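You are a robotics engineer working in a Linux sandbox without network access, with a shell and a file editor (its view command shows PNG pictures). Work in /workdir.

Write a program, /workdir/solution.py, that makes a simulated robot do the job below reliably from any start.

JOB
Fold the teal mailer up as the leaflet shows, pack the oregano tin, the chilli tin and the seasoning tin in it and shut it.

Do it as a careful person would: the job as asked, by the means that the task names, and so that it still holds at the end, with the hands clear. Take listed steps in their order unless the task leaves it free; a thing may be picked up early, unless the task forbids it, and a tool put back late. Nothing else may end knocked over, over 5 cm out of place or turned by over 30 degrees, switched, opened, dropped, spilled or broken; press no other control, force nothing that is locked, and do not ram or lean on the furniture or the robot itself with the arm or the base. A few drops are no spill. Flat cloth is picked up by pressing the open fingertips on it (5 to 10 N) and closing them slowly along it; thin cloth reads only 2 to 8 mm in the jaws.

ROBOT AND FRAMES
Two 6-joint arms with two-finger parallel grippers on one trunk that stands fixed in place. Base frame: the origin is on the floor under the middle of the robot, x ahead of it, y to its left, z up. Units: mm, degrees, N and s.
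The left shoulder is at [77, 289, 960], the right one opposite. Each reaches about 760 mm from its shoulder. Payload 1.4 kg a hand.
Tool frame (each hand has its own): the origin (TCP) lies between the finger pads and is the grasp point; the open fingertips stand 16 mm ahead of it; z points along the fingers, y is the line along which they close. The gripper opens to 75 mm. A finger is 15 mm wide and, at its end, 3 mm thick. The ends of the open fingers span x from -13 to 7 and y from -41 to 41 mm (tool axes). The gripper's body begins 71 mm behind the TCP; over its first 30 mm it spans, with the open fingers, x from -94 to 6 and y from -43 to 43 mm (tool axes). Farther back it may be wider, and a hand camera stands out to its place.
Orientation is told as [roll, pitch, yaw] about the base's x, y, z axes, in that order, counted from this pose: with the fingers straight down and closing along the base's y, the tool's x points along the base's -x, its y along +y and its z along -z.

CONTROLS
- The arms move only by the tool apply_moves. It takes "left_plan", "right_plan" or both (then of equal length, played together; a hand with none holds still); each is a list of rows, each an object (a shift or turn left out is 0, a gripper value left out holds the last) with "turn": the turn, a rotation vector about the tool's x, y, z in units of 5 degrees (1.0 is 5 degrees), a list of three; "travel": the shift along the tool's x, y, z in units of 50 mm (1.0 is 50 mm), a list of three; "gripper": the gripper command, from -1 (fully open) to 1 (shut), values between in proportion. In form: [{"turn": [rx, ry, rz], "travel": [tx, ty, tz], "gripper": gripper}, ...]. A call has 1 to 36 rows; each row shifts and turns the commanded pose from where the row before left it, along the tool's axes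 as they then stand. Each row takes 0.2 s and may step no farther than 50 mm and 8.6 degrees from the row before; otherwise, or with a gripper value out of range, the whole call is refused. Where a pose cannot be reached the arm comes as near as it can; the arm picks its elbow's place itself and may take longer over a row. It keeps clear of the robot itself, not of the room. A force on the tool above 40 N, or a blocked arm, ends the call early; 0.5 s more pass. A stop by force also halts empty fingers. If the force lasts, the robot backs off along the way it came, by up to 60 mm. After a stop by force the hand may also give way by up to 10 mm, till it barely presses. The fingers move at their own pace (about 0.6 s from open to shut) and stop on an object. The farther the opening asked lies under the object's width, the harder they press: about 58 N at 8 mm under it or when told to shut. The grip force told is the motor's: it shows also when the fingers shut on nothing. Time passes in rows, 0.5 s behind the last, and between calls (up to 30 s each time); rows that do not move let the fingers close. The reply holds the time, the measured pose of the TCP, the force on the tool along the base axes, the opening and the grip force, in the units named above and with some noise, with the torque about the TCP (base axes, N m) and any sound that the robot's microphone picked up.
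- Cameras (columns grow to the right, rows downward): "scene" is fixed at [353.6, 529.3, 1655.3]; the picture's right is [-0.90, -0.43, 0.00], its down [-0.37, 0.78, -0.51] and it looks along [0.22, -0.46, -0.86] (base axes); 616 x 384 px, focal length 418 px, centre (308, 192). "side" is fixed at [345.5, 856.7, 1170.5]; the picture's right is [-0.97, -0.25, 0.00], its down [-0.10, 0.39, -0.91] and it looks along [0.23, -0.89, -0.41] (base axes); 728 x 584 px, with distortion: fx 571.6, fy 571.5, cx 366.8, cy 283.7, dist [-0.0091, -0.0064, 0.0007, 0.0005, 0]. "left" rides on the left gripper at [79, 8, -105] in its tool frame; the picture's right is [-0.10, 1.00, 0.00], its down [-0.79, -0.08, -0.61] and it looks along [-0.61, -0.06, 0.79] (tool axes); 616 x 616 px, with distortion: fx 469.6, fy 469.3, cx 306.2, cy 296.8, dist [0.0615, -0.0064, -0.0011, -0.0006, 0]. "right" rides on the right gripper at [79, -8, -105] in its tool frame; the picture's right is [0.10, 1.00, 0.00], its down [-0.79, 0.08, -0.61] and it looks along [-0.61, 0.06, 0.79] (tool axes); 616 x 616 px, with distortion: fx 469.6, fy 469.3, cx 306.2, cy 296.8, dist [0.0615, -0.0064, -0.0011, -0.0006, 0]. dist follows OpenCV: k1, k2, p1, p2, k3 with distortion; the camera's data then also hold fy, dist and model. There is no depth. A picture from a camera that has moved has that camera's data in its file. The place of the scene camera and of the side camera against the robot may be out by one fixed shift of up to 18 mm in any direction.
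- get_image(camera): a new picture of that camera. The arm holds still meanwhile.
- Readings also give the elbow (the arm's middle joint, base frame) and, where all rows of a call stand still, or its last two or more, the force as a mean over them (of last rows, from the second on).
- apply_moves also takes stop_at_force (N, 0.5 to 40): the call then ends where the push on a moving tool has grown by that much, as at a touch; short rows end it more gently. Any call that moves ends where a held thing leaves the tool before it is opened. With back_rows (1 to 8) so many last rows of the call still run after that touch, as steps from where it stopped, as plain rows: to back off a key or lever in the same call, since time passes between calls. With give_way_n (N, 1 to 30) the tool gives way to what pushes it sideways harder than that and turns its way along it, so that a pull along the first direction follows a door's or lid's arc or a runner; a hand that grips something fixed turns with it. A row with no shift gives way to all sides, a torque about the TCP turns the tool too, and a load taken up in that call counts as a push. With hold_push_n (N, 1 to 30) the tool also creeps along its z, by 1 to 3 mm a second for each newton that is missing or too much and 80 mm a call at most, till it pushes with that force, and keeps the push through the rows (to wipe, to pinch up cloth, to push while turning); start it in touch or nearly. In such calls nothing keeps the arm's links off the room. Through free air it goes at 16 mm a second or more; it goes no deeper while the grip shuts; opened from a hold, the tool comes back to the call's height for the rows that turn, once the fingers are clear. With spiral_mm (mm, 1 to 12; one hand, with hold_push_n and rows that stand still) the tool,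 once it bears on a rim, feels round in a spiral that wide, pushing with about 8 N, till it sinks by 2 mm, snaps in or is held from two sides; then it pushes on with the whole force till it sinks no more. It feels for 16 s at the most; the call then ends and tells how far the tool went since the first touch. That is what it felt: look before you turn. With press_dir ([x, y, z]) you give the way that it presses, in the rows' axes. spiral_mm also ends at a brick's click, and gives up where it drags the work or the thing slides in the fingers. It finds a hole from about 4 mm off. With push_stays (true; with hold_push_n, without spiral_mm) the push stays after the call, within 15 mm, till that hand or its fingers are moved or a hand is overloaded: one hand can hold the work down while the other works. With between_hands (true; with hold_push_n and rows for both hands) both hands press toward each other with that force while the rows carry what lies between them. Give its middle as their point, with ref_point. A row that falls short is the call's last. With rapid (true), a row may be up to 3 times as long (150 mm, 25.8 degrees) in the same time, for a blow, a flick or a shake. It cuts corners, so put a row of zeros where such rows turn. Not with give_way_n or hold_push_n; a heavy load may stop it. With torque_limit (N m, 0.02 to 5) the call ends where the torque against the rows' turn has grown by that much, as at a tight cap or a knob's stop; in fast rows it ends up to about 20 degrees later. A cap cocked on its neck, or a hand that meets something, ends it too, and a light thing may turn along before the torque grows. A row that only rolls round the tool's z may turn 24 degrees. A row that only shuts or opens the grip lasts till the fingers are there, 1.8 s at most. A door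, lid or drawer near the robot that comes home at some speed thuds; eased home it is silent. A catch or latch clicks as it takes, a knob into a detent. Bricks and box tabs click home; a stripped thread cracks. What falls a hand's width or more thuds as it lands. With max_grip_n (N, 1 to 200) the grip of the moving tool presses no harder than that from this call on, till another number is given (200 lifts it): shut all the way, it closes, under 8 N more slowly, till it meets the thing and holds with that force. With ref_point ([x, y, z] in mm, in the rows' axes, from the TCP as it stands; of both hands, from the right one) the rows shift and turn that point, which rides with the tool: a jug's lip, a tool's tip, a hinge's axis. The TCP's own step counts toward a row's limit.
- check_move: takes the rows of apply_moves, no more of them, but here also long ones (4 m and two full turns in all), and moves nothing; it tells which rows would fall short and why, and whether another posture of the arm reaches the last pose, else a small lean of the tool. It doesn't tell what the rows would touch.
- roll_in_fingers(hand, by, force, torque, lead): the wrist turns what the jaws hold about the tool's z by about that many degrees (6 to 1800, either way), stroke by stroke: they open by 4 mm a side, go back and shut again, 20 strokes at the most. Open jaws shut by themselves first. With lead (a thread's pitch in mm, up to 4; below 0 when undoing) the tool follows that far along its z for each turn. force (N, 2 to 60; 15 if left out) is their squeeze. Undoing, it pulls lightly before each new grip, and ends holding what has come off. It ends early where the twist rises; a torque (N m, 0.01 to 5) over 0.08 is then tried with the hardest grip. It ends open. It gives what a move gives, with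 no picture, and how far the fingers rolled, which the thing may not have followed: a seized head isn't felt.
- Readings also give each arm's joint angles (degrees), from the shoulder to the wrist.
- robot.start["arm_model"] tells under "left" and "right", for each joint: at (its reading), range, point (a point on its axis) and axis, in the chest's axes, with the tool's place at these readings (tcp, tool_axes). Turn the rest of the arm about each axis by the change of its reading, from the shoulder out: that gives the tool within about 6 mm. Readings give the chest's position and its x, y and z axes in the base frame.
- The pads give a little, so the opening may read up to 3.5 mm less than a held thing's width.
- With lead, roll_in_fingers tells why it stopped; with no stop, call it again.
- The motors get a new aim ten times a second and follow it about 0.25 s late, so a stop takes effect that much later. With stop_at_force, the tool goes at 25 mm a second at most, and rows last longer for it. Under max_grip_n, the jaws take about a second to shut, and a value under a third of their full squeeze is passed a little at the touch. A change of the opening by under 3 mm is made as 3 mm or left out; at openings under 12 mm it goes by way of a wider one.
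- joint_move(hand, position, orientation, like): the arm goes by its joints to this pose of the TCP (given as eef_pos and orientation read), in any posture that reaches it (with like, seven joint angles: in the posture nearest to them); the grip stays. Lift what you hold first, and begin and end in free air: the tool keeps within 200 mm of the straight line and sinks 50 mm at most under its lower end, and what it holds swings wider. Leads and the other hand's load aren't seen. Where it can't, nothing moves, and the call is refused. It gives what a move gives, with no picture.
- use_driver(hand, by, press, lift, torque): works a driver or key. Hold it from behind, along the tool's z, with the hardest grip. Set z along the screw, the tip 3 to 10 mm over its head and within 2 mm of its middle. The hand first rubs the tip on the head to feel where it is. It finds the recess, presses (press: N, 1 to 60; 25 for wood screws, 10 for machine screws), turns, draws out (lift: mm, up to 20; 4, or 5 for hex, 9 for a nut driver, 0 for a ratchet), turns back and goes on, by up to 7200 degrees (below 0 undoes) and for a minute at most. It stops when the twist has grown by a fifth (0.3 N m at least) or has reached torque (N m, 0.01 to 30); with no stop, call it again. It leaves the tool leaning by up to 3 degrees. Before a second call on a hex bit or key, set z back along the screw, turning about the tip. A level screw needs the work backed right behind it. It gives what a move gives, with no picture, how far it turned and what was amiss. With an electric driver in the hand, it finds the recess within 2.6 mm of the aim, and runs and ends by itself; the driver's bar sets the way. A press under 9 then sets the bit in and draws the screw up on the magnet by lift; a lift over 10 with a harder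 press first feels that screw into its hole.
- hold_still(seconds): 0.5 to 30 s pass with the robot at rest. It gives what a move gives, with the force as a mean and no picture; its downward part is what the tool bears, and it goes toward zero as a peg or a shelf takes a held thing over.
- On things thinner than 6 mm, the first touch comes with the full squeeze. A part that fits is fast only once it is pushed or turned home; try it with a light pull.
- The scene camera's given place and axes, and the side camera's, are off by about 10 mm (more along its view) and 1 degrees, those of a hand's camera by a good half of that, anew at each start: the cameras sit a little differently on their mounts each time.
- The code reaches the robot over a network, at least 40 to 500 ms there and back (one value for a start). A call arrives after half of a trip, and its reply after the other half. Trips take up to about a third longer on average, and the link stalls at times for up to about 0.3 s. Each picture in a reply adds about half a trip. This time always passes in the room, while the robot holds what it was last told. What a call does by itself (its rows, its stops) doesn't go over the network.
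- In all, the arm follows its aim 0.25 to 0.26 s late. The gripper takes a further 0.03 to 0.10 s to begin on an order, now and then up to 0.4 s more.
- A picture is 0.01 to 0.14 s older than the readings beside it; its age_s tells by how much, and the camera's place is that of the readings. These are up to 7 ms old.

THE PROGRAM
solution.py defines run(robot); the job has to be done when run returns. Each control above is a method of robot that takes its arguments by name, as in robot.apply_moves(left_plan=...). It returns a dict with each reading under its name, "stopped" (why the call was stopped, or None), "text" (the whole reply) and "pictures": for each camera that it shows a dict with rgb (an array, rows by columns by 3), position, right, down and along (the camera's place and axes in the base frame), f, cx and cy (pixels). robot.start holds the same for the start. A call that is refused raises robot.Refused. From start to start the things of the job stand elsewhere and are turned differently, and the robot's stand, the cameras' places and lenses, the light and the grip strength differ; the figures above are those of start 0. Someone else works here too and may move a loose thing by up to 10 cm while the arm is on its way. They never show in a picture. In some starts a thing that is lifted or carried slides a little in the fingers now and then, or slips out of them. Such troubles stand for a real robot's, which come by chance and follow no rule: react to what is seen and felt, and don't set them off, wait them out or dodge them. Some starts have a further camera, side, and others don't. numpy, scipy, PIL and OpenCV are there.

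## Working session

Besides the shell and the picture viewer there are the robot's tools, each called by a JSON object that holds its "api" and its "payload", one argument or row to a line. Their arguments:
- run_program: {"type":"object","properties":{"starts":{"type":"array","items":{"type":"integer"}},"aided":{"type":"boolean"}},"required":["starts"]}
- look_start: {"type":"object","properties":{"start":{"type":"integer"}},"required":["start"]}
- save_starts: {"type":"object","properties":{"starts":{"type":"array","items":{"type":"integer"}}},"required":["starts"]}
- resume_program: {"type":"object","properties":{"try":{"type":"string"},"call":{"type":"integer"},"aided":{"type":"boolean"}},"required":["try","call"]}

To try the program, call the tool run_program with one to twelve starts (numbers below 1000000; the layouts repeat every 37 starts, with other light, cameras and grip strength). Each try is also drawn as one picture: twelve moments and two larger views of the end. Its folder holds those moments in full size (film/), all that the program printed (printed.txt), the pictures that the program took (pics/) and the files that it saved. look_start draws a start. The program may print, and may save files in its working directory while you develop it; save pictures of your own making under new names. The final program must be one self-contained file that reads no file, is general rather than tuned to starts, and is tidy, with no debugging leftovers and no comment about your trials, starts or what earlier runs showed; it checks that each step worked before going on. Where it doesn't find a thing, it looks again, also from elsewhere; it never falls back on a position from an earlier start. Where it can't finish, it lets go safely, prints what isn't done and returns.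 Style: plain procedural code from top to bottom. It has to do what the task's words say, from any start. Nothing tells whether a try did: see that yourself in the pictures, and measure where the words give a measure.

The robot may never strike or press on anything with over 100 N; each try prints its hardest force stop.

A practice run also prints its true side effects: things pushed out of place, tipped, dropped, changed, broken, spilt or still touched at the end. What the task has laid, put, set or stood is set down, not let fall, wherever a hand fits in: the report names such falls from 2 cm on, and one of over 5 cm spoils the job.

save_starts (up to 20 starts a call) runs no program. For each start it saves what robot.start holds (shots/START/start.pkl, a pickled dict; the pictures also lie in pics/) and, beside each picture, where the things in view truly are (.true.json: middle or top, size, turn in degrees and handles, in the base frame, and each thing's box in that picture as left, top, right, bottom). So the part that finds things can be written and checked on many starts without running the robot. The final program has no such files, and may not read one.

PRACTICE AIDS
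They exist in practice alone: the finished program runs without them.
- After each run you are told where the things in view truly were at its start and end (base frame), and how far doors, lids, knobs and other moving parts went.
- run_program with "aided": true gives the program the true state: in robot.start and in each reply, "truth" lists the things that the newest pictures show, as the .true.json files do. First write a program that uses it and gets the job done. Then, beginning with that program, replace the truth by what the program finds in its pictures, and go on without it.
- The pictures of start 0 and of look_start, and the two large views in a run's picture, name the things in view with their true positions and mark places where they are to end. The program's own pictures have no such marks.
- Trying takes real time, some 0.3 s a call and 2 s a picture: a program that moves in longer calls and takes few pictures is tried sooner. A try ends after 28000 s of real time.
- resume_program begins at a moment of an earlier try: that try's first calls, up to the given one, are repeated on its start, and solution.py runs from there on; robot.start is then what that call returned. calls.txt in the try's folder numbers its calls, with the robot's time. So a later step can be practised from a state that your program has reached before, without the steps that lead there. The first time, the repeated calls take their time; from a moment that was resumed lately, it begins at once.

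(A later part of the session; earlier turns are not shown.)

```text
truly, parts that move: teal mailer front wall turns from 90 (shut) to 0 (open) degrees: 0 at the start, 0 to 143.4 on the way, 89.7 at the end; teal mailer right front ear turns from 90 (shut) to 0 (open) degrees: -0 at the start, -19.7 to 153.8 on the way, 89.5 at the end; teal mailer right outer wall turns from 90 (shut) to 0 (open) degrees: -0 at the start, -0 to 90.5 on the way, 89.6 at the end; teal mailer right lid wing turns from 90 (shut) to 0 (open) degrees: 0 at the start, 0 to 145.4 on the way, 86.6 at the end; teal mailer right back ear turns from 90 (shut) to 0 (open) degrees: 0 at the start, -27.7 to 149.2 on the way, 89.5 at the end; teal mailer right wall top turns from 90 (shut) to 0 (open) degrees: 0 at the start, 0 to 96.4 on the way, 84.7 at the end; teal mailer right inner wall turns from 90 (shut) to 0 (open) degrees: 0 at the start, 0 to 110.9 on the way, 94.6 at the end; teal mailer back wall turns from 90 (shut) to 0 (open) degrees: -0 at the start, -0 to 146.3 on the way, 90.1 at the end
Setback in shutting the lid: the lid does not shut.
Setback in shutting the lid: the lid does not shut.
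Setback in shutting the lid: the mailer does not look as it should.
Setback in shutting the lid: the left hand does not get to the mailer.
Not done: shutting the lid.
M[628 262 741] y-72 t0 back~90 beL=90 beR~90 feL=90 feR~90 front=90 inL=92 inR~95 lid=32 outL=90 outR~90 topL=87 topR~85 tuck=70 wL=89 wR~87

start 22: the program ran to its end; ended at 1570 s after 638 calls; force stops 0; side effects: none; picture: runs/065_start22/film.png
truly, at the start (base frame, mm): teal mailer middle [459.0, 67.0, 741.0], turned -123.0 degrees; oregano tin middle [740.0, -209.0, 753.0], turned 132.0 degrees; teal mailer inside top [462.0, 65.0, 743.0], turned -123.0 degrees; chilli tin middle [676.0, -253.0, 753.0], turned 115.0 degrees; seasoning tin middle [612.0, -298.0, 753.0], turned 129.0 degrees; teal mailer front wall middle [383.0, 116.0, 741.0], turned to 0.0 degrees (shut 90.0, open 0.0); teal mailer right front ear middle [318.0, 14.0, 741.0], turned to -0.0 degrees (shut 90.0, open 0.0); teal mailer right outer wall middle [388.0, -42.0, 741.0], turned to -0.0 degrees (shut 90.0, open 0.0); teal mailer left front ear middle [451.0, 217.0, 741.0], turned to -0.0 degrees (shut 90.0, open 0.0); teal mailer right wall top middle [369.0, -71.0, 741.0], turned to 0.0 degrees (shut 90.0, open 0.0); teal mailer right inner wall middle [350.0, -100.0, 741.0], turned to 0.0 degrees (shut 90.0, open 0.0); teal mailer left outer wall middle [530.0, 176.0, 741.0], turned to -0.0 degrees (shut 90.0, open 0.0); teal mailer back wall middle [535.0, 17.0, 741.0], turned to -0.0 degrees (shut 90.0, open 0.0); teal mailer right back ear middle [468.0, -83.0, 741.0], turned to 0.0 degrees (shut 90.0, open 0.0); teal mailer left wall top middle [549.0, 205.0, 741.0], turned to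 0.0 degrees (shut 90.0, open 0.0); teal mailer left inner wall middle [568.0, 234.0, 741.0], turned to 0.0 degrees (shut 90.0, open 0.0)
truly, at the end (base frame, mm): teal mailer middle [378.0, 69.0, 741.0], turned -75.0 degrees; oregano tin middle [382.0, 117.0, 752.0], turned 141.0 degrees; teal mailer inside top [382.0, 70.0, 743.0], turned -75.0 degrees; chilli tin middle [405.0, 27.0, 752.0], turned 124.0 degrees; seasoning tin middle [364.0, 60.0, 752.0], turned 144.0 degrees; teal mailer left wall top middle [353.0, 160.0, 805.0], turned to 85.9 degrees (shut 90.0, open 0.0); teal mailer left outer wall middle [352.0, 164.0, 773.0], turned to 89.6 degrees (shut 90.0, open 0.0); teal mailer left back ear middle [384.0, 169.0, 771.0], turned to 89.5 degrees (shut 90.0, open 0.0); teal mailer left inner wall middle [354.0, 157.0, 774.0], turned to 93.4 degrees (shut 90.0, open 0.0); teal mailer left lid wing middle [355.0, 153.0, 779.0], turned to 89.1 degrees (shut 90.0, open 0.0); teal mailer left front ear middle [321.0, 151.0, 772.0], turned to 89.5 degrees (shut 90.0, open 0.0); teal mailer right front ear middle [371.0, -32.0, 772.0], turned to 89.5 degrees (shut 90.0, open 0.0); teal mailer right wall top middle [403.0, -23.0, 805.0], turned to 85.7 degrees (shut 90.0, open 0.0); teal mailer right outer wall middle [404.0, -26.0, 773.0], turned to 89.6 degrees (shut 90.0, open 0.0); teal mailer right inner wall middle [402.0, -20.0, 774.0], turned to 93.6 degrees (shut 90.0, open 0.0); teal mailer right lid wing middle [402.0, -15.0, 779.0], turned to 89.1 degrees (shut 90.0, open 0.0)
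truly, parts that move: teal mailer front wall turns from 90 (shut) to 0 (open) degrees: 0 at the start, 0 to 147.5 on the way, 89.2 at the end; teal mailer right front ear turns from 90 (shut) to 0 (open) degrees: -0 at the start, -30.5 to 154 on the way, 89.5 at the end; teal mailer right outer wall turns from 90 (shut) to 0 (open) degrees: -0 at the start, -0 to 90.5 on the way, 89.6 at the end; teal mailer left front ear turns from 90 (shut) to 0 (open) degrees: -0 at the start, -30.5 to 159.3 on the way, 89.5 at the end; teal mailer right wall top turns from 90 (shut) to 0 (open) degrees: 0 at the start, 0 to 98.9 on the way, 85.7 at the end; teal mailer right inner wall turns from 90 (shut) to 0 (open) degrees: 0 at the start, 0 to 110.6 on the way, 93.6 at the end; teal mailer left outer wall turns from 90 (shut) to 0 (open) degrees: -0 at the start, -0 to 90.4 on the way, 89.6 at the end; teal mailer back wall turns from 90 (shut) to 0 (open) degrees: -0 at the start, -0 to 145 on the way, 91.2 at the end
The mailer is folded, packed and shut.
M[378  69 741] y-75 t0 back~91 beL=90 beR~90 feL=90 feR=90 front~89 inL=93 inR=94 lid~91 outL=90 outR=90 topL=86 topR=86 tuck~88 wL=89 wR=89

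start 23: the program did not end by itself; ended at 202 s after 82 calls; force stops 0; side effects: none; picture: runs/065_start23/film.png
truly, at the start (base frame, mm): teal mailer middle [388.0, 127.0, 741.0], turned 172.0 degrees; oregano tin middle [502.0, -242.0, 753.0], turned 178.0 degrees; teal mailer inside top [387.0, 123.0, 743.0], turned 172.0 degrees; chilli tin middle [490.0, -319.0, 753.0], turned 161.0 degrees; seasoning tin middle [477.0, -396.0, 753.0], turned 175.0 degrees; teal mailer right back ear middle [256.0, 55.0, 741.0], turned to 0.0 degrees (shut 90.0, open 0.0); teal mailer right lid wing middle [254.0, -36.0, 741.0], turned to 0.0 degrees (shut 90.0, open 0.0); teal mailer back wall middle [376.0, 38.0, 741.0], turned to -0.0 degrees (shut 90.0, open 0.0); teal mailer right outer wall middle [259.0, 145.0, 741.0], turned to -0.0 degrees (shut 90.0, open 0.0); teal mailer lid middle [364.0, -50.0, 741.0], turned to -0.0 degrees (shut 90.0, open 0.0); teal mailer tuck flap middle [352.0, -135.0, 741.0], turned to -0.0 degrees (shut 90.0, open 0.0); teal mailer right wall top middle [224.0, 150.0, 741.0], turned to -0.0 degrees (shut 90.0, open 0.0); narrow packing tray middle [490.0, -319.0, 745.0], turned 171.0 degrees; teal mailer right inner wall middle [191.0, 154.0, 741.0], turned to -0.0 degrees (shut 90.0, open 0.0); teal mailer right front ear middle [280.0, 232.0, 741.0], turned to -0.0 degrees (shut 90.0, open 0.0); teal mailer left lid wing middle [473.0, -66.0, 741.0], turned to 0.0 degrees (shut 90.0, open 0.0)
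truly, at the end (base frame, mm): teal mailer middle [390.0, 128.0, 741.0], turned 174.0 degrees; oregano tin middle [502.0, -242.0, 753.0], turned 178.0 degrees; teal mailer inside top [390.0, 124.0, 743.0], turned 174.0 degrees; chilli tin middle [490.0, -319.0, 753.0], turned 161.0 degrees; seasoning tin middle [477.0, -396.0, 753.0], turned 175.0 degrees; teal mailer back wall middle [380.0, 38.0, 742.0], turned to 0.0 degrees (shut 90.0, open 0.0); teal mailer lid middle [371.0, -50.0, 742.0], turned to -0.0 degrees (shut 90.0, open 0.0); teal mailer left back ear middle [501.0, 27.0, 742.0], turned to 0.0 degrees (shut 90.0, open 0.0); teal mailer left lid wing middle [480.0, -63.0, 742.0], turned to 0.0 degrees (shut 90.0, open 0.0); teal mailer left outer wall middle [519.0, 114.0, 741.0], turned to 0.0 degrees (shut 90.0, open 0.0); teal mailer right back ear middle [260.0, 52.0, 742.0], turned to 0.0 degrees (shut 90.0, open 0.0); teal mailer right lid wing middle [261.0, -39.0, 742.0], turned to 0.0 degrees (shut 90.0, open 0.0); teal mailer tuck flap middle [362.0, -135.0, 742.0], turned to 0.0 degrees (shut 90.0, open 0.0); teal mailer left wall top middle [554.0, 111.0, 742.0], turned to 0.0 degrees (shut 90.0, open 0.0); teal mailer right outer wall middle [261.0, 142.0, 742.0], turned to 0.0 degrees (shut 90.0, open 0.0); narrow packing tray middle [490.0, -319.0, 745.0], turned 171.0 degrees
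truly, parts that move: teal mailer right back ear turns from 90 (shut) to 0 (open) degrees: 0 at the start, 0 to 0 on the way, 0 at the end; teal mailer right lid wing turns from 90 (shut) to 0 (open) degrees: 0 at the start, 0 to 0 on the way, 0 at the end; teal mailer back wall turns from 90 (shut) to 0 (open) degrees: -0 at the start, -0 to -0 on the way, 0 at the end; teal mailer right outer wall turns from 90 (shut) to 0 (open) degrees: -0 at the start, -0 to -0 on the way, 0 at the end; teal mailer lid turns from 90 (shut) to 0 (open) degrees: -0 at the start, -0 to -0 on the way, -0 at the end; teal mailer tuck flap turns from 90 (shut) to 0 (open) degrees: -0 at the start, -0 to -0 on the way, 0 at the end; teal mailer right wall top turns from 90 (shut) to 0 (open) degrees: -0 at the start, -0 to -0 on the way, -0 at the end; teal mailer right inner wall turns from 90 (shut) to 0 (open) degrees: -0 at the start, -0 to -0 on the way, -0 at the end

start 24: the program ran to its end; ended at 1932 s after 736 calls; force stops 0; side effects: none; picture: runs/065_start24/film.png
truly, at the start (base frame, mm): teal mailer middle [409.0, 164.0, 741.0], turned -90.0 degrees; oregano tin middle [675.0, -78.0, 753.0], turned 114.0 degrees; teal mailer inside top [413.0, 164.0, 743.0], turned -90.0 degrees; chilli tin middle [600.0, -101.0, 753.0], turned 97.0 degrees; seasoning tin middle [525.0, -123.0, 753.0], turned 111.0 degrees; teal mailer front wall middle [319.0, 164.0, 741.0], turned to 0.0 degrees (shut 90.0, open 0.0); teal mailer right front ear middle [321.0, 43.0, 741.0], turned to -0.0 degrees (shut 90.0, open 0.0); teal mailer right outer wall middle [410.0, 34.0, 741.0], turned to -0.0 degrees (shut 90.0, open 0.0); teal mailer right wall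 top middle [410.0, -1.0, 741.0], turned to 0.0 degrees (shut 90.0, open 0.0); teal mailer left front ear middle [319.0, 285.0, 741.0], turned to -0.0 degrees (shut 90.0, open 0.0); teal mailer right inner wall middle [410.0, -35.0, 741.0], turned to 0.0 degrees (shut 90.0, open 0.0); teal mailer back wall middle [500.0, 165.0, 741.0], turned to -0.0 degrees (shut 90.0, open 0.0); teal mailer left outer wall middle [409.0, 294.0, 741.0], turned to -0.0 degrees (shut 90.0, open 0.0); teal mailer right back ear middle [499.0, 43.0, 741.0], turned to 0.0 degrees (shut 90.0, open 0.0); teal mailer left wall top middle [408.0, 329.0, 741.0], turned to 0.0 degrees (shut 90.0, open 0.0); teal mailer left back ear middle [498.0, 286.0, 741.0], turned to 0.0 degrees (shut 90.0, open 0.0)
truly, at the end (base frame, mm): teal mailer middle [589.0, 150.0, 741.0], turned -61.0 degrees; oregano tin middle [569.0, 193.0, 752.0], turned 126.0 degrees; teal mailer inside top [592.0, 152.0, 743.0], turned -61.0 degrees; chilli tin middle [620.0, 112.0, 752.0], turned 105.0 degrees; seasoning tin middle [562.0, 129.0, 752.0], turned 120.0 degrees; teal mailer left lid wing middle [553.0, 230.0, 838.0], turned to 89.4 degrees (shut 90.0, open 0.0); teal mailer left wall top middle [543.0, 233.0, 805.0], turned to 81.8 degrees (shut 90.0, open 0.0); teal mailer left front ear middle [515.0, 218.0, 772.0], turned to 89.5 degrees (shut 90.0, open 0.0); teal mailer left outer wall middle [542.0, 236.0, 773.0], turned to 89.6 degrees (shut 90.0, open 0.0); teal mailer left inner wall middle [545.0, 230.0, 774.0], turned to 97.5 degrees (shut 90.0, open 0.0); teal mailer left back ear middle [572.0, 249.0, 772.0], turned to 89.5 degrees (shut 90.0, open 0.0); teal mailer tuck flap middle [559.0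, 133.0, 891.0], turned to 68.8 degrees (shut 90.0, open 0.0)
truly, parts that move: teal mailer front wall turns from 90 (shut) to 0 (open) degrees: 0 at the start, 0 to 145 on the way, 90 at the end; teal mailer right front ear turns from 90 (shut) to 0 (open) degrees: -0 at the start, -24.2 to 155.7 on the way, 89.5 at the end; teal mailer right outer wall turns from 90 (shut) to 0 (open) degrees: -0 at the start, -0 to 90.5 on the way, 89.6 at the end; teal mailer right wall top turns from 90 (shut) to 0 (open) degrees: 0 at the start, 0 to 97.7 on the way, 82.2 at the end; teal mailer left front ear turns from 90 (shut) to 0 (open) degrees: -0 at the start, -24.2 to 160.1 on the way, 89.5 at the end; teal mailer right inner wall turns from 90 (shut) to 0 (open) degrees: 0 at the start, 0 to 110.8 on the way, 97.1 at the end; teal mailer back wall turns from 90 (shut) to 0 (open) degrees: -0 at the start, -0 to 145.2 on the way, 89.4 at the end; teal mailer left outer wall turns from 90 (shut) to 0 (open) degrees: -0 at the start, -0 to 90.4 on the way, 89.6 at the end
Setback in shutting the lid: the lid does not shut.
Setback in shutting the lid: the left hand does not get to the mailer.
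Setback in shutting the lid: the left hand does not get to the mailer.
Setback in shutting the lid: the left hand does not get to the mailer.
Not done: shutting the lid.
M[589 150 741] y-61 t0 back~89 beL=90 beR~90 feL=90 feR~90 front~90 inL=98 inR~97 lid~36 outL=90 outR~90 topL=82 topR~82 tuck=69 wL=89 wR~88

start 25: the program ran to its end; ended at 1533 s after 646 calls; force stops 0; side effects: none; picture: runs/065_start25/film.png
truly, at the start (base frame, mm): teal mailer middle [407.0, 233.0, 741.0], turned -32.0 degrees; oregano tin middle [590.0, -89.0, 753.0], turned 170.0 degrees; teal mailer inside top [409.0, 236.0, 743.0], turned -32.0 degrees; chilli tin middle [567.0, -164.0, 753.0], turned 153.0 degrees; seasoning tin middle [544.0, -238.0, 753.0], turned 167.0 degrees; teal mailer left front ear middle [257.0, 222.0, 741.0], turned to -0.0 degrees (shut 90.0, open 0.0); teal mailer front wall middle [358.0, 157.0, 741.0], turned to 0.0 degrees (shut 90.0, open 0.0); teal mailer left outer wall middle [297.0, 303.0, 741.0], turned to -0.0 degrees (shut 90.0, open 0.0); teal mailer left wall top middle [267.0, 321.0, 741.0], turned to -0.0 degrees (shut 90.0, open 0.0); teal mailer left inner wall middle [238.0, 340.0, 741.0], turned to -0.0 degrees (shut 90.0, open 0.0); teal mailer right front ear middle [461.0, 93.0, 741.0], turned to -0.0 degrees (shut 90.0, open 0.0); teal mailer left back ear middle [352.0, 373.0, 741.0], turned to 0.0 degrees (shut 90.0, open 0.0); teal mailer back wall middle [455.0, 310.0, 741.0], turned to -0.0 degrees (shut 90.0, open 0.0); teal mailer right outer wall middle [516.0, 163.0, 741.0], turned to -0.0 degrees (shut 90.0, open 0.0); teal mailer right wall top middle [546.0, 145.0, 741.0], turned to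 0.0 degrees (shut 90.0, open 0.0); teal mailer right back ear middle [557.0, 243.0, 741.0], turned to 0.0 degrees (shut 90.0, open 0.0)
truly, at the end (base frame, mm): teal mailer middle [407.0, 80.0, 741.0], turned -72.0 degrees; oregano tin middle [403.0, 131.0, 752.0], turned 164.0 degrees; teal mailer inside top [411.0, 81.0, 743.0], turned -72.0 degrees; chilli tin middle [435.0, 42.0, 752.0], turned 153.0 degrees; seasoning tin middle [388.0, 73.0, 752.0], turned 179.0 degrees; teal mailer left wall top middle [378.0, 170.0, 805.0], turned to 82.3 degrees (shut 90.0, open 0.0); teal mailer left outer wall middle [377.0, 173.0, 773.0], turned to 89.6 degrees (shut 90.0, open 0.0); teal mailer left back ear middle [408.0, 180.0, 771.0], turned to 89.5 degrees (shut 90.0, open 0.0); teal mailer left inner wall middle [379.0, 167.0, 774.0], turned to 97.0 degrees (shut 90.0, open 0.0); teal mailer left lid wing middle [381.0, 163.0, 779.0], turned to 89.1 degrees (shut 90.0, open 0.0); teal mailer left front ear middle [346.0, 160.0, 772.0], turned to 89.5 degrees (shut 90.0, open 0.0); narrow packing tray middle [567.0, -162.0, 745.0], turned 163.0 degrees; letter p block middle [582.0, 733.0, 753.0], turned -98.0 degrees; teal mailer right front ear middle [405.0, -21.0, 772.0], turned to 89.5 degrees (shut 90.0, open 0.0); teal mailer right wall top middle [437.0, -11.0, 805.0], turned to 84.3 degrees (shut 90.0, open 0.0); teal mailer lid middle [408.0, 80.0, 802.0], turned to 91.2 degrees (shut 90.0, open 0.0)
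truly, parts that move: teal mailer left front ear turns from 90 (shut) to 0 (open) degrees: -0 at the start, -28.7 to 165.1 on the way, 89.5 at the end; teal mailer front wall turns from 90 (shut) to 0 (open) degrees: 0 at the start, 0 to 147.2 on the way, 89.2 at the end; teal mailer left outer wall turns from 90 (shut) to 0 (open) degrees: -0 at the start, -0 to 90.4 on the way, 89.6 at the end; teal mailer left wall top turns from 90 (shut) to 0 (open) degrees: -0 at the start, -0 to 98.4 on the way, 82.3 at the end; teal mailer left inner wall turns from 90 (shut) to 0 (open) degrees: -0 at the start, -0 to 108.2 on the way, 97 at the end; teal mailer right front ear turns from 90 (shut) to 0 (open) degrees: -0 at the start, -28.7 to 162.2 on the way, 89.5 at the end; teal mailer left back ear turns from 90 (shut) to 0 (open) degrees: 0 at the start, -17.5 to 148.6 on the way, 89.5 at the end; teal mailer back wall turns from 90 (shut) to 0 (open) degrees: -0 at the start, -0 to 142.6 on the way, 91.1 at the end
The mailer is folded, packed and shut.
M[407  80 741] y-72 t0 back~91 beL=90 beR~90 feL=90 feR=90 front~89 inL=97 inR~95 lid=91 outL=90 outR~90 topL=82 topR=84 tuck~88 wL=89 wR~89

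start 26: the program ran to its end; ended at 1938 s after 703 calls; force stops 0; side effects: none; picture: runs/065_start26/film.png
truly, at the start (base frame, mm): teal mailer middle [325.0, 221.0, 741.0], turned -110.0 degrees; oregano tin middle [255.0, -168.0, 753.0], turned -62.0 degrees; teal mailer inside top [328.0, 220.0, 743.0], turned -110.0 degrees; chilli tin middle [327.0, -140.0, 753.0], turned -79.0 degrees; seasoning tin middle [400.0, -112.0, 753.0], turned -65.0 degrees; narrow packing tray middle [327.0, -140.0, 745.0], turned -69.0 degrees; teal mailer right inner wall middle [256.0, 34.0, 741.0], turned to 0.0 degrees (shut 90.0, open 0.0); teal mailer right wall top middle [268.0, 66.0, 741.0], turned to 0.0 degrees (shut 90.0, open 0.0); teal mailer right back ear middle [367.0, 77.0, 741.0], turned to 0.0 degrees (shut 90.0, open 0.0); teal mailer right outer wall middle [280.0, 99.0, 741.0], turned to -0.0 degrees (shut 90.0, open 0.0); teal mailer right lid wing middle [456.0, 56.0, 741.0], turned to 0.0 degrees (shut 90.0, open 0.0); teal mailer right front ear middle [199.0, 138.0, 741.0], turned to -0.0 degrees (shut 90.0, open 0.0); teal mailer front wall middle [240.0, 252.0, 741.0], turned to 0.0 degrees (shut 90.0, open 0.0); teal mailer back wall middle [410.0, 190.0, 741.0], turned to -0.0 degrees (shut 90.0, open 0.0); teal mailer left outer wall middle [369.0, 343.0, 741.0], turned to -0.0 degrees (shut 90.0, open 0.0); teal mailer left front ear middle [282.0, 366.0, 741.0], turned to -0.0 degrees (shut 90.0, open 0.0)
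truly, at the end (base frame, mm): teal mailer middle [499.0, 174.0, 741.0], turned -59.0 degrees; oregano tin middle [477.0, 218.0, 752.0], turned -116.0 degrees; teal mailer inside top [503.0, 176.0, 743.0], turned -59.0 degrees; chilli tin middle [527.0, 136.0, 752.0], turned -97.0 degrees; seasoning tin middle [473.0, 154.0, 752.0], turned -65.0 degrees; teal mailer left lid wing middle [458.0, 251.0, 835.0], turned to 90.0 degrees (shut 90.0, open 0.0); teal mailer left wall top middle [450.0, 255.0, 805.0], turned to 84.2 degrees (shut 90.0, open 0.0); teal mailer left outer wall middle [448.0, 258.0, 773.0], turned to 89.6 degrees (shut 90.0, open 0.0); teal mailer left front ear middle [422.0, 238.0, 772.0], turned to 89.5 degrees (shut 90.0, open 0.0); teal mailer left inner wall middle [452.0, 252.0, 774.0], turned to 95.1 degrees (shut 90.0, open 0.0); teal mailer left back ear middle [478.0, 272.0, 772.0], turned to 89.5 degrees (shut 90.0, open 0.0); narrow packing tray middle [327.0, -140.0, 745.0], turned -69.0 degrees; teal mailer tuck flap middle [466.0, 153.0, 886.0], turned to 69.0 degrees (shut 90.0, open 0.0); teal mailer lid middle [519.0, 186.0, 849.0], turned to 39.0 degrees (shut 90.0, open 0.0); teal mailer front wall middle [449.0, 143.0, 773.0], turned to 89.9 degrees (shut 90.0, open 0.0); teal mailer back wall middle [550.0, 205.0, 773.0], turned to 89.5 degrees (shut 90.0, open 0.0)
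truly, parts that move: teal mailer right inner wall turns from 90 (shut) to 0 (open) degrees: 0 at the start, 0 to 111.8 on the way, 94.3 at the end; teal mailer right wall top turns from 90 (shut) to 0 (open) degrees: 0 at the start, 0 to 98.5 on the way, 85.1 at the end; teal mailer right back ear turns from 90 (shut) to 0 (open) degrees: 0 at the start, -29.6 to 147.5 on the way, 89.5 at the end; teal mailer right outer wall turns from 90 (shut) to 0 (open) degrees: -0 at the start, -0 to 90.5 on the way, 89.6 at the end; teal mailer right lid wing turns from 90 (shut) to 0 (open) degrees: 0 at the start, 0 to 151.6 on the way, 88.6 at the end; teal mailer right front ear turns from 90 (shut) to 0 (open) degrees: -0 at the start, -19.6 to 154.4 on the way, 89.5 at the end; teal mailer front wall turns from 90 (shut) to 0 (open) degrees: 0 at the start, 0 to 143.4 on the way, 89.9 at the end; teal mailer back wall turns from 90 (shut) to 0 (open) degrees: -0 at the start, -0 to 147.4 on the way, 89.5 at the end
The mailer is folded, packed and shut.
M[499 174 741] y-59 t0 back~90 beL=90 beR~90 feL=90 feR~90 front=90 inL=95 inR~94 lid=39 outL=90 outR~90 topL=84 topR~85 tuck=69 wL=90 wR~89

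start 27: the program ran to its end; ended at 1838 s after 684 calls; force stops 0; side effects: none; picture: runs/065_start27/film.png
truly, at the start (base frame, mm): teal mailer middle [304.0, -9.0, 741.0], turned -100.0 degrees; oregano tin middle [495.0, -263.0, 753.0], turned 116.0 degrees; teal mailer inside top [308.0, -10.0, 743.0], turned -100.0 degrees; chilli tin middle [421.0, -288.0, 753.0], turned 99.0 degrees; seasoning tin middle [347.0, -313.0, 753.0], turned 113.0 degrees; teal mailer front wall middle [215.0, 6.0, 741.0], turned to 0.0 degrees (shut 90.0, open 0.0); teal mailer left front ear middle [237.0, 125.0, 741.0], turned to -0.0 degrees (shut 90.0, open 0.0); teal mailer left outer wall middle [326.0, 119.0, 741.0], turned to -0.0 degrees (shut 90.0, open 0.0); teal mailer back wall middle [394.0, -24.0, 741.0], turned to -0.0 degrees (shut 90.0, open 0.0); teal mailer left wall top middle [332.0, 153.0, 741.0], turned to 0.0 degrees (shut 90.0, open 0.0); narrow packing tray middle [421.0, -288.0, 745.0], turned 109.0 degrees; teal mailer left back ear middle [413.0, 95.0, 741.0], turned to 0.0 degrees (shut 90.0, open 0.0); teal mailer right front ear middle [196.0, -114.0, 741.0], turned to -0.0 degrees (shut 90.0, open 0.0); teal mailer right outer wall middle [283.0, -137.0, 741.0], turned to -0.0 degrees (shut 90.0, open 0.0); teal mailer left inner wall middle [338.0, 187.0, 741.0], turned to 0.0 degrees (shut 90.0, open 0.0); teal mailer right back ear middle [372.0, -144.0, 741.0], turned to 0.0 degrees (shut 90.0, open 0.0)
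truly, at the end (base frame, mm): teal mailer middle [519.0, 127.0, 741.0], turned -64.0 degrees; oregano tin middle [510.0, 177.0, 752.0], turned 135.0 degrees; teal mailer inside top [523.0, 129.0, 743.0], turned -64.0 degrees; chilli tin middle [553.0, 88.0, 752.0], turned 125.0 degrees; seasoning tin middle [499.0, 112.0, 752.0], turned 174.0 degrees; narrow packing tray middle [419.0, -292.0, 745.0], turned 110.0 degrees; teal mailer left lid wing middle [486.0, 209.0, 839.0], turned to 86.9 degrees (shut 90.0, open 0.0); teal mailer left wall top middle [478.0, 213.0, 805.0], turned to 85.7 degrees (shut 90.0, open 0.0); teal mailer left outer wall middle [476.0, 216.0, 773.0], turned to 89.6 degrees (shut 90.0, open 0.0); teal mailer left front ear middle [448.0, 198.0, 772.0], turned to 89.5 degrees (shut 90.0, open 0.0); teal mailer left inner wall middle [480.0, 209.0, 774.0], turned to 93.6 degrees (shut 90.0, open 0.0); teal mailer left back ear middle [507.0, 227.0, 772.0], turned to 89.5 degrees (shut 90.0, open 0.0); teal mailer tuck flap middle [489.0, 112.0, 891.0], turned to 71.4 degrees (shut 90.0, open 0.0); teal mailer lid middle [543.0, 138.0, 852.0], turned to 34.5 degrees (shut 90.0, open 0.0); teal mailer front wall middle [466.0, 101.0, 773.0], turned to 89.7 degrees (shut 90.0, open 0.0)
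truly, parts that move: teal mailer front wall turns from 90 (shut) to 0 (open) degrees: 0 at the start, 0 to 145.7 on the way, 89.7 at the end; teal mailer left front ear turns from 90 (shut) to 0 (open) degrees: -0 at the start, -26 to 155.8 on the way, 89.5 at the end; teal mailer left outer wall turns from 90 (shut) to 0 (open) degrees: -0 at the start, -0 to 90.4 on the way, 89.6 at the end; teal mailer back wall turns from 90 (shut) to 0 (open) degrees: -0 at the start, -0 to 145.4 on the way, 90.4 at the end; teal mailer left wall top turns from 90 (shut) to 0 (open) degrees: 0 at the start, 0 to 99.5 on the way, 85.7 at the end; teal mailer left back ear turns from 90 (shut) to 0 (open) degrees: 0 at the start, -25 to 151.2 on the way, 89.5 at the end; teal mailer right front ear turns from 90 (shut) to 0 (open) degrees: -0 at the start, -26 to 154.7 on the way, 89.5 at the end; teal mailer right outer wall turns from 90 (shut) to 0 (open) degrees: -0 at the start, -0 to 90.5 on the way, 89.6 at the end
The mailer is folded, packed and shut.
M[519 127 741] y-64 t0 back~90 beL=90 beR~90 feL=90 feR~90 front~90 inL=94 inR~94 lid~34 outL=90 outR~90 topL=86 topR~85 tuck~71 wL=87 wR~88

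start 28: the program ran to its end; ended at 1730 s after 632 calls; force stops 0; side effects: none; picture: runs/065_start28/film.png
truly, at the start (base frame, mm): teal mailer middle [436.0, 248.0, 741.0], turned -77.0 degrees; oregano tin middle [575.0, -215.0, 753.0], turned 13.0 degrees; teal mailer inside top [440.0, 249.0, 743.0], turned -77.0 degrees; chilli tin middle [567.0, -138.0, 753.0], turned -4.0 degrees; seasoning tin middle [559.0, -60.0, 753.0], turned 10.0 degrees; teal mailer front wall middle [348.0, 228.0, 741.0], turned to 0.0 degrees (shut 90.0, open 0.0); teal mailer right front ear middle [375.0, 110.0, 741.0], turned to -0.0 degrees (shut 90.0, open 0.0); teal mailer left front ear middle [323.0, 347.0, 741.0], turned to -0.0 degrees (shut 90.0, open 0.0); teal mailer right outer wall middle [464.0, 121.0, 741.0], turned to -0.0 degrees (shut 90.0, open 0.0); teal mailer right wall top middle [472.0, 87.0, 741.0], turned to 0.0 degrees (shut 90.0, open 0.0); teal mailer right inner wall middle [479.0, 53.0, 741.0], turned to 0.0 degrees (shut 90.0, open 0.0); teal mailer left outer wall middle [408.0, 375.0, 741.0], turned to -0.0 degrees (shut 90.0, open 0.0); teal mailer back wall middle [525.0, 267.0, 741.0], turned to -0.0 degrees (shut 90.0, open 0.0); teal mailer left wall top middle [400.0, 409.0, 741.0], turned to 0.0 degrees (shut 90.0, open 0.0); teal mailer right back ear middle [549.0, 149.0, 741.0], turned to 0.0 degrees (shut 90.0, open 0.0); teal mailer left inner wall middle [393.0, 442.0, 741.0], turned to 0.0 degrees (shut 90.0, open 0.0)
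truly, at the end (base frame, mm): teal mailer middle [395.0, 86.0, 741.0], turned -66.0 degrees; oregano tin middle [387.0, 133.0, 752.0], turned 27.0 degrees; teal mailer inside top [399.0, 88.0, 743.0], turned -66.0 degrees; chilli tin middle [423.0, 49.0, 752.0], turned 3.0 degrees; seasoning tin middle [378.0, 78.0, 752.0], turned 12.0 degrees; teal mailer left wall top middle [357.0, 173.0, 805.0], turned to 84.4 degrees (shut 90.0, open 0.0); teal mailer left back ear middle [387.0, 186.0, 771.0], turned to 89.5 degrees (shut 90.0, open 0.0); teal mailer left outer wall middle [356.0, 176.0, 773.0], turned to 89.6 degrees (shut 90.0, open 0.0); teal mailer left inner wall middle [359.0, 170.0, 774.0], turned to 94.9 degrees (shut 90.0, open 0.0); teal mailer left lid wing middle [361.0, 165.0, 779.0], turned to 91.5 degrees (shut 90.0, open 0.0); teal mailer left front ear middle [327.0, 160.0, 772.0], turned to 89.5 degrees (shut 90.0, open 0.0); narrow packing tray middle [568.0, -146.0, 745.0], turned 8.0 degrees; teal mailer lid middle [396.0, 86.0, 802.0], turned to 91.3 degrees (shut 90.0, open 0.0); teal mailer back wall middle [449.0, 110.0, 773.0], turned to 91.0 degrees (shut 90.0, open 0.0); teal mailer right front ear middle [404.0, -14.0, 772.0], turned to 89.5 degrees (shut 90.0, open 0.0); teal mailer right wall top middle [434.0, -1.0, 805.0], turned to 85.2 degrees (shut 90.0, open 0.0)
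truly, parts that move: teal mailer front wall turns from 90 (shut) to 0 (open) degrees: 0 at the start, 0 to 143.6 on the way, 89.4 at the end; teal mailer right front ear turns from 90 (shut) to 0 (open) degrees: -0 at the start, -20.2 to 157.3 on the way, 89.5 at the end; teal mailer left front ear turns from 90 (shut) to 0 (open) degrees: -0 at the start, -20.2 to 166.9 on the way, 89.5 at the end; teal mailer right outer wall turns from 90 (shut) to 0 (open) degrees: -0 at the start, -0 to 90.5 on the way, 89.6 at the end; teal mailer right wall top turns from 90 (shut) to 0 (open) degrees: 0 at the start, 0 to 98.7 on the way, 85.2 at the end; teal mailer right inner wall turns from 90 (shut) to 0 (open) degrees: 0 at the start, 0 to 110.5 on the way, 94.1 at the end; teal mailer left outer wall turns from 90 (shut) to 0 (open) degrees: -0 at the start, -0 to 90.4 on the way, 89.6 at the end; teal mailer back wall turns from 90 (shut) to 0 (open) degrees: -0 at the start, -0 to 146.2 on the way, 91 at the end
The mailer is folded, packed and shut.
M[395  86 741] y-66 t0 back=91 beL=90 beR~90 feL=90 feR=90 front~89 inL=95 inR~94 lid=91 outL=90 outR~90 topL=84 topR=85 tuck~88 wL=92 wR~89

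start 29: the program ran to its end; ended at 1750 s after 735 calls; force stops 0; side effects: none; picture: runs/065_start29/film.png
truly, at the start (base frame, mm): teal mailer middle [460.0, 338.0, 741.0], turned -52.0 degrees; oregano tin middle [579.0, -22.0, 753.0], turned 129.0 degrees; teal mailer inside top [463.0, 340.0, 743.0], turned -52.0 degrees; chilli tin middle [513.0, -64.0, 753.0], turned 112.0 degrees; seasoning tin middle [447.0, -106.0, 753.0], turned 126.0 degrees; teal mailer front wall middle [389.0, 282.0, 741.0], turned to 0.0 degrees (shut 90.0, open 0.0); teal mailer left front ear middle [315.0, 378.0, 741.0], turned to -0.0 degrees (shut 90.0, open 0.0); teal mailer right front ear middle [465.0, 187.0, 741.0], turned to -0.0 degrees (shut 90.0, open 0.0); teal mailer left outer wall middle [380.0, 440.0, 741.0], turned to -0.0 degrees (shut 90.0, open 0.0); teal mailer left wall top middle [359.0, 467.0, 741.0], turned to 0.0 degrees (shut 90.0, open 0.0); teal mailer right outer wall middle [540.0, 235.0, 741.0], turned to -0.0 degrees (shut 90.0, open 0.0); teal mailer left inner wall middle [338.0, 495.0, 741.0], turned to 0.0 degrees (shut 90.0, open 0.0); teal mailer back wall middle [532.0, 393.0, 741.0], turned to -0.0 degrees (shut 90.0, open 0.0); teal mailer right wall top middle [562.0, 208.0, 741.0], turned to 0.0 degrees (shut 90.0, open 0.0); teal mailer left back ear middle [456.0, 488.0, 741.0], turned to 0.0 degrees (shut 90.0, open 0.0); teal mailer right inner wall middle [583.0, 181.0, 741.0], turned to 0.0 degrees (shut 90.0, open 0.0)
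truly, at the end (base frame, mm): teal mailer middle [398.0, 117.0, 741.0], turned -67.0 degrees; oregano tin middle [390.0, 164.0, 752.0], turned 40.0 degrees; teal mailer inside top [401.0, 118.0, 743.0], turned -67.0 degrees; chilli tin middle [426.0, 82.0, 752.0], turned 104.0 degrees; seasoning tin middle [380.0, 109.0, 752.0], turned 120.0 degrees; teal mailer left wall top middle [360.0, 204.0, 805.0], turned to 82.9 degrees (shut 90.0, open 0.0); teal mailer left back ear middle [390.0, 217.0, 771.0], turned to 89.5 degrees (shut 90.0, open 0.0); teal mailer left outer wall middle [359.0, 207.0, 773.0], turned to 89.6 degrees (shut 90.0, open 0.0); teal mailer left inner wall middle [362.0, 201.0, 774.0], turned to 96.4 degrees (shut 90.0, open 0.0); teal mailer left lid wing middle [364.0, 197.0, 779.0], turned to 89.1 degrees (shut 90.0, open 0.0); teal mailer left front ear middle [330.0, 191.0, 772.0], turned to 89.5 degrees (shut 90.0, open 0.0); teal mailer lid middle [398.0, 117.0, 802.0], turned to 91.1 degrees (shut 90.0, open 0.0); teal mailer back wall middle [451.0, 140.0, 773.0], turned to 91.2 degrees (shut 90.0, open 0.0); teal mailer tuck flap middle [346.0, 95.0, 772.0], turned to 88.5 degrees (shut 90.0, open 0.0); teal mailer front wall middle [343.0, 93.0, 773.0], turned to 89.2 degrees (shut 90.0, open 0.0); narrow packing tray middle [512.0, -64.0, 745.0], turned 123.0 degrees
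truly, parts that move: teal mailer front wall turns from 90 (shut) to 0 (open) degrees: 0 at the start, 0 to 142.1 on the way, 89.2 at the end; teal mailer left front ear turns from 90 (shut) to 0 (open) degrees: -0 at the start, -16.1 to 162.6 on the way, 89.5 at the end; teal mailer right front ear turns from 90 (shut) to 0 (open) degrees: -0 at the start, -16.1 to 164.4 on the way, 89.5 at the end; teal mailer left outer wall turns from 90 (shut) to 0 (open) degrees: -0 at the start, -0 to 90.4 on the way, 89.6 at the end; teal mailer left wall top turns from 90 (shut) to 0 (open) degrees: 0 at the start, 0 to 99.3 on the way, 82.9 at the end; teal mailer right outer wall turns from 90 (shut) to 0 (open) degrees: -0 at the start, -0 to 90.6 on the way, 89.6 at the end; teal mailer left inner wall turns from 90 (shut) to 0 (open) degrees: 0 at the start, 0 to 108.1 on the way, 96.4 at the end; teal mailer back wall turns from 90 (shut) to 0 (open) degrees: -0 at the start, -0 to 146.1 on the way, 91.2 at the end
The mailer is folded, packed and shut.
M[398 117 741] y-67 t0 back=91 beL=90 beR~90 feL=90 feR~90 front=89 inL=96 inR~97 lid=91 outL=90 outR~90 topL=83 topR~82 tuck=88 wL=89 wR~89

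start 30: the program ran to its end; ended at 1549 s after 636 calls; force stops 0; side effects: none; picture: runs/065_start30/film.png
truly, at the start (base frame, mm): teal mailer middle [459.0, 200.0, 741.0], turned -61.0 degrees; oregano tin middle [338.0, -179.0, 753.0], turned -68.0 degrees; teal mailer inside top [463.0, 202.0, 743.0], turned -61.0 degrees; chilli tin middle [413.0, -159.0, 753.0], turned -85.0 degrees; seasoning tin middle [489.0, -139.0, 753.0], turned -71.0 degrees; teal mailer front wall middle [380.0, 156.0, 741.0], turned to 0.0 degrees (shut 90.0, open 0.0); teal mailer left front ear middle [323.0, 262.0, 741.0], turned to -0.0 degrees (shut 90.0, open 0.0); narrow packing tray middle [413.0, -159.0, 745.0], turned -75.0 degrees; teal mailer right front ear middle [440.0, 50.0, 741.0], turned to -0.0 degrees (shut 90.0, open 0.0); teal mailer left outer wall middle [396.0, 313.0, 741.0], turned to -0.0 degrees (shut 90.0, open 0.0); teal mailer left wall top middle [379.0, 344.0, 741.0], turned to 0.0 degrees (shut 90.0, open 0.0); teal mailer right outer wall middle [522.0, 86.0, 741.0], turned to -0.0 degrees (shut 90.0, open 0.0); teal mailer left inner wall middle [363.0, 374.0, 741.0], turned to 0.0 degrees (shut 90.0, open 0.0); teal mailer right wall top middle [539.0, 55.0, 741.0], turned to 0.0 degrees (shut 90.0, open 0.0); teal mailer back wall middle [539.0, 244.0, 741.0], turned to -0.0 degrees (shut 90.0, open 0.0); teal mailer right inner wall middle [556.0, 25.0, 741.0], turned to 0.0 degrees (shut 90.0, open 0.0)
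truly, at the end (base frame, mm): teal mailer middle [389.0, 79.0, 741.0], turned -69.0 degrees; oregano tin middle [382.0, 132.0, 752.0], turned -89.0 degrees; teal mailer inside top [392.0, 81.0, 743.0], turned -69.0 degrees; chilli tin middle [418.0, 44.0, 752.0], turned -87.0 degrees; seasoning tin middle [373.0, 73.0, 752.0], turned -67.0 degrees; narrow packing tray middle [413.0, -159.0, 745.0], turned -75.0 degrees; teal mailer left wall top middle [354.0, 168.0, 805.0], turned to 87.6 degrees (shut 90.0, open 0.0); teal mailer left outer wall middle [353.0, 171.0, 773.0], turned to 89.6 degrees (shut 90.0, open 0.0); teal mailer left back ear middle [384.0, 180.0, 771.0], turned to 89.5 degrees (shut 90.0, open 0.0); teal mailer left inner wall middle [355.0, 165.0, 774.0], turned to 91.7 degrees (shut 90.0, open 0.0); teal mailer left lid wing middle [357.0, 161.0, 779.0], turned to 89.1 degrees (shut 90.0, open 0.0); teal mailer left front ear middle [323.0, 156.0, 772.0], turned to 89.5 degrees (shut 90.0, open 0.0); teal mailer right front ear middle [392.0, -21.0, 772.0], turned to 89.5 degrees (shut 90.0, open 0.0); teal mailer lid middle [389.0, 80.0, 802.0], turned to 91.2 degrees (shut 90.0, open 0.0); teal mailer right wall top middle [423.0, -9.0, 805.0], turned to 84.1 degrees (shut 90.0, open 0.0); teal mailer back wall middle [443.0, 101.0, 773.0], turned to 91.1 degrees (shut 90.0, open 0.0)
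truly, parts that move: teal mailer front wall turns from 90 (shut) to 0 (open) degrees: 0 at the start, 0 to 144.3 on the way, 89.3 at the end; teal mailer left front ear turns from 90 (shut) to 0 (open) degrees: -0 at the start, -22.2 to 160 on the way, 89.5 at the end; teal mailer right front ear turns from 90 (shut) to 0 (open) degrees: -0 at the start, -22.2 to 155.1 on the way, 89.5 at the end; teal mailer left outer wall turns from 90 (shut) to 0 (open) degrees: -0 at the start, -0 to 90.4 on the way, 89.6 at the end; teal mailer left wall top turns from 90 (shut) to 0 (open) degrees: 0 at the start, 0 to 99.5 on the way, 87.6 at the end; teal mailer right outer wall turns from 90 (shut) to 0 (open) degrees: -0 at the start, -0 to 90.5 on the way, 89.6 at the end; teal mailer left inner wall turns from 90 (shut) to 0 (open) degrees: 0 at the start, 0 to 108.1 on the way, 91.7 at the end; teal mailer right wall top turns from 90 (shut) to 0 (open) degrees: 0 at the start, 0 to 96 on the way, 84.1 at the end
The mailer is folded, packed and shut.
M[389  79 741] y-69 t0 back=91 beL=90 beR~90 feL=90 feR=90 front~89 inL=92 inR~95 lid=91 outL=90 outR~90 topL=88 topR=84 tuck~88 wL=89 wR~89
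```

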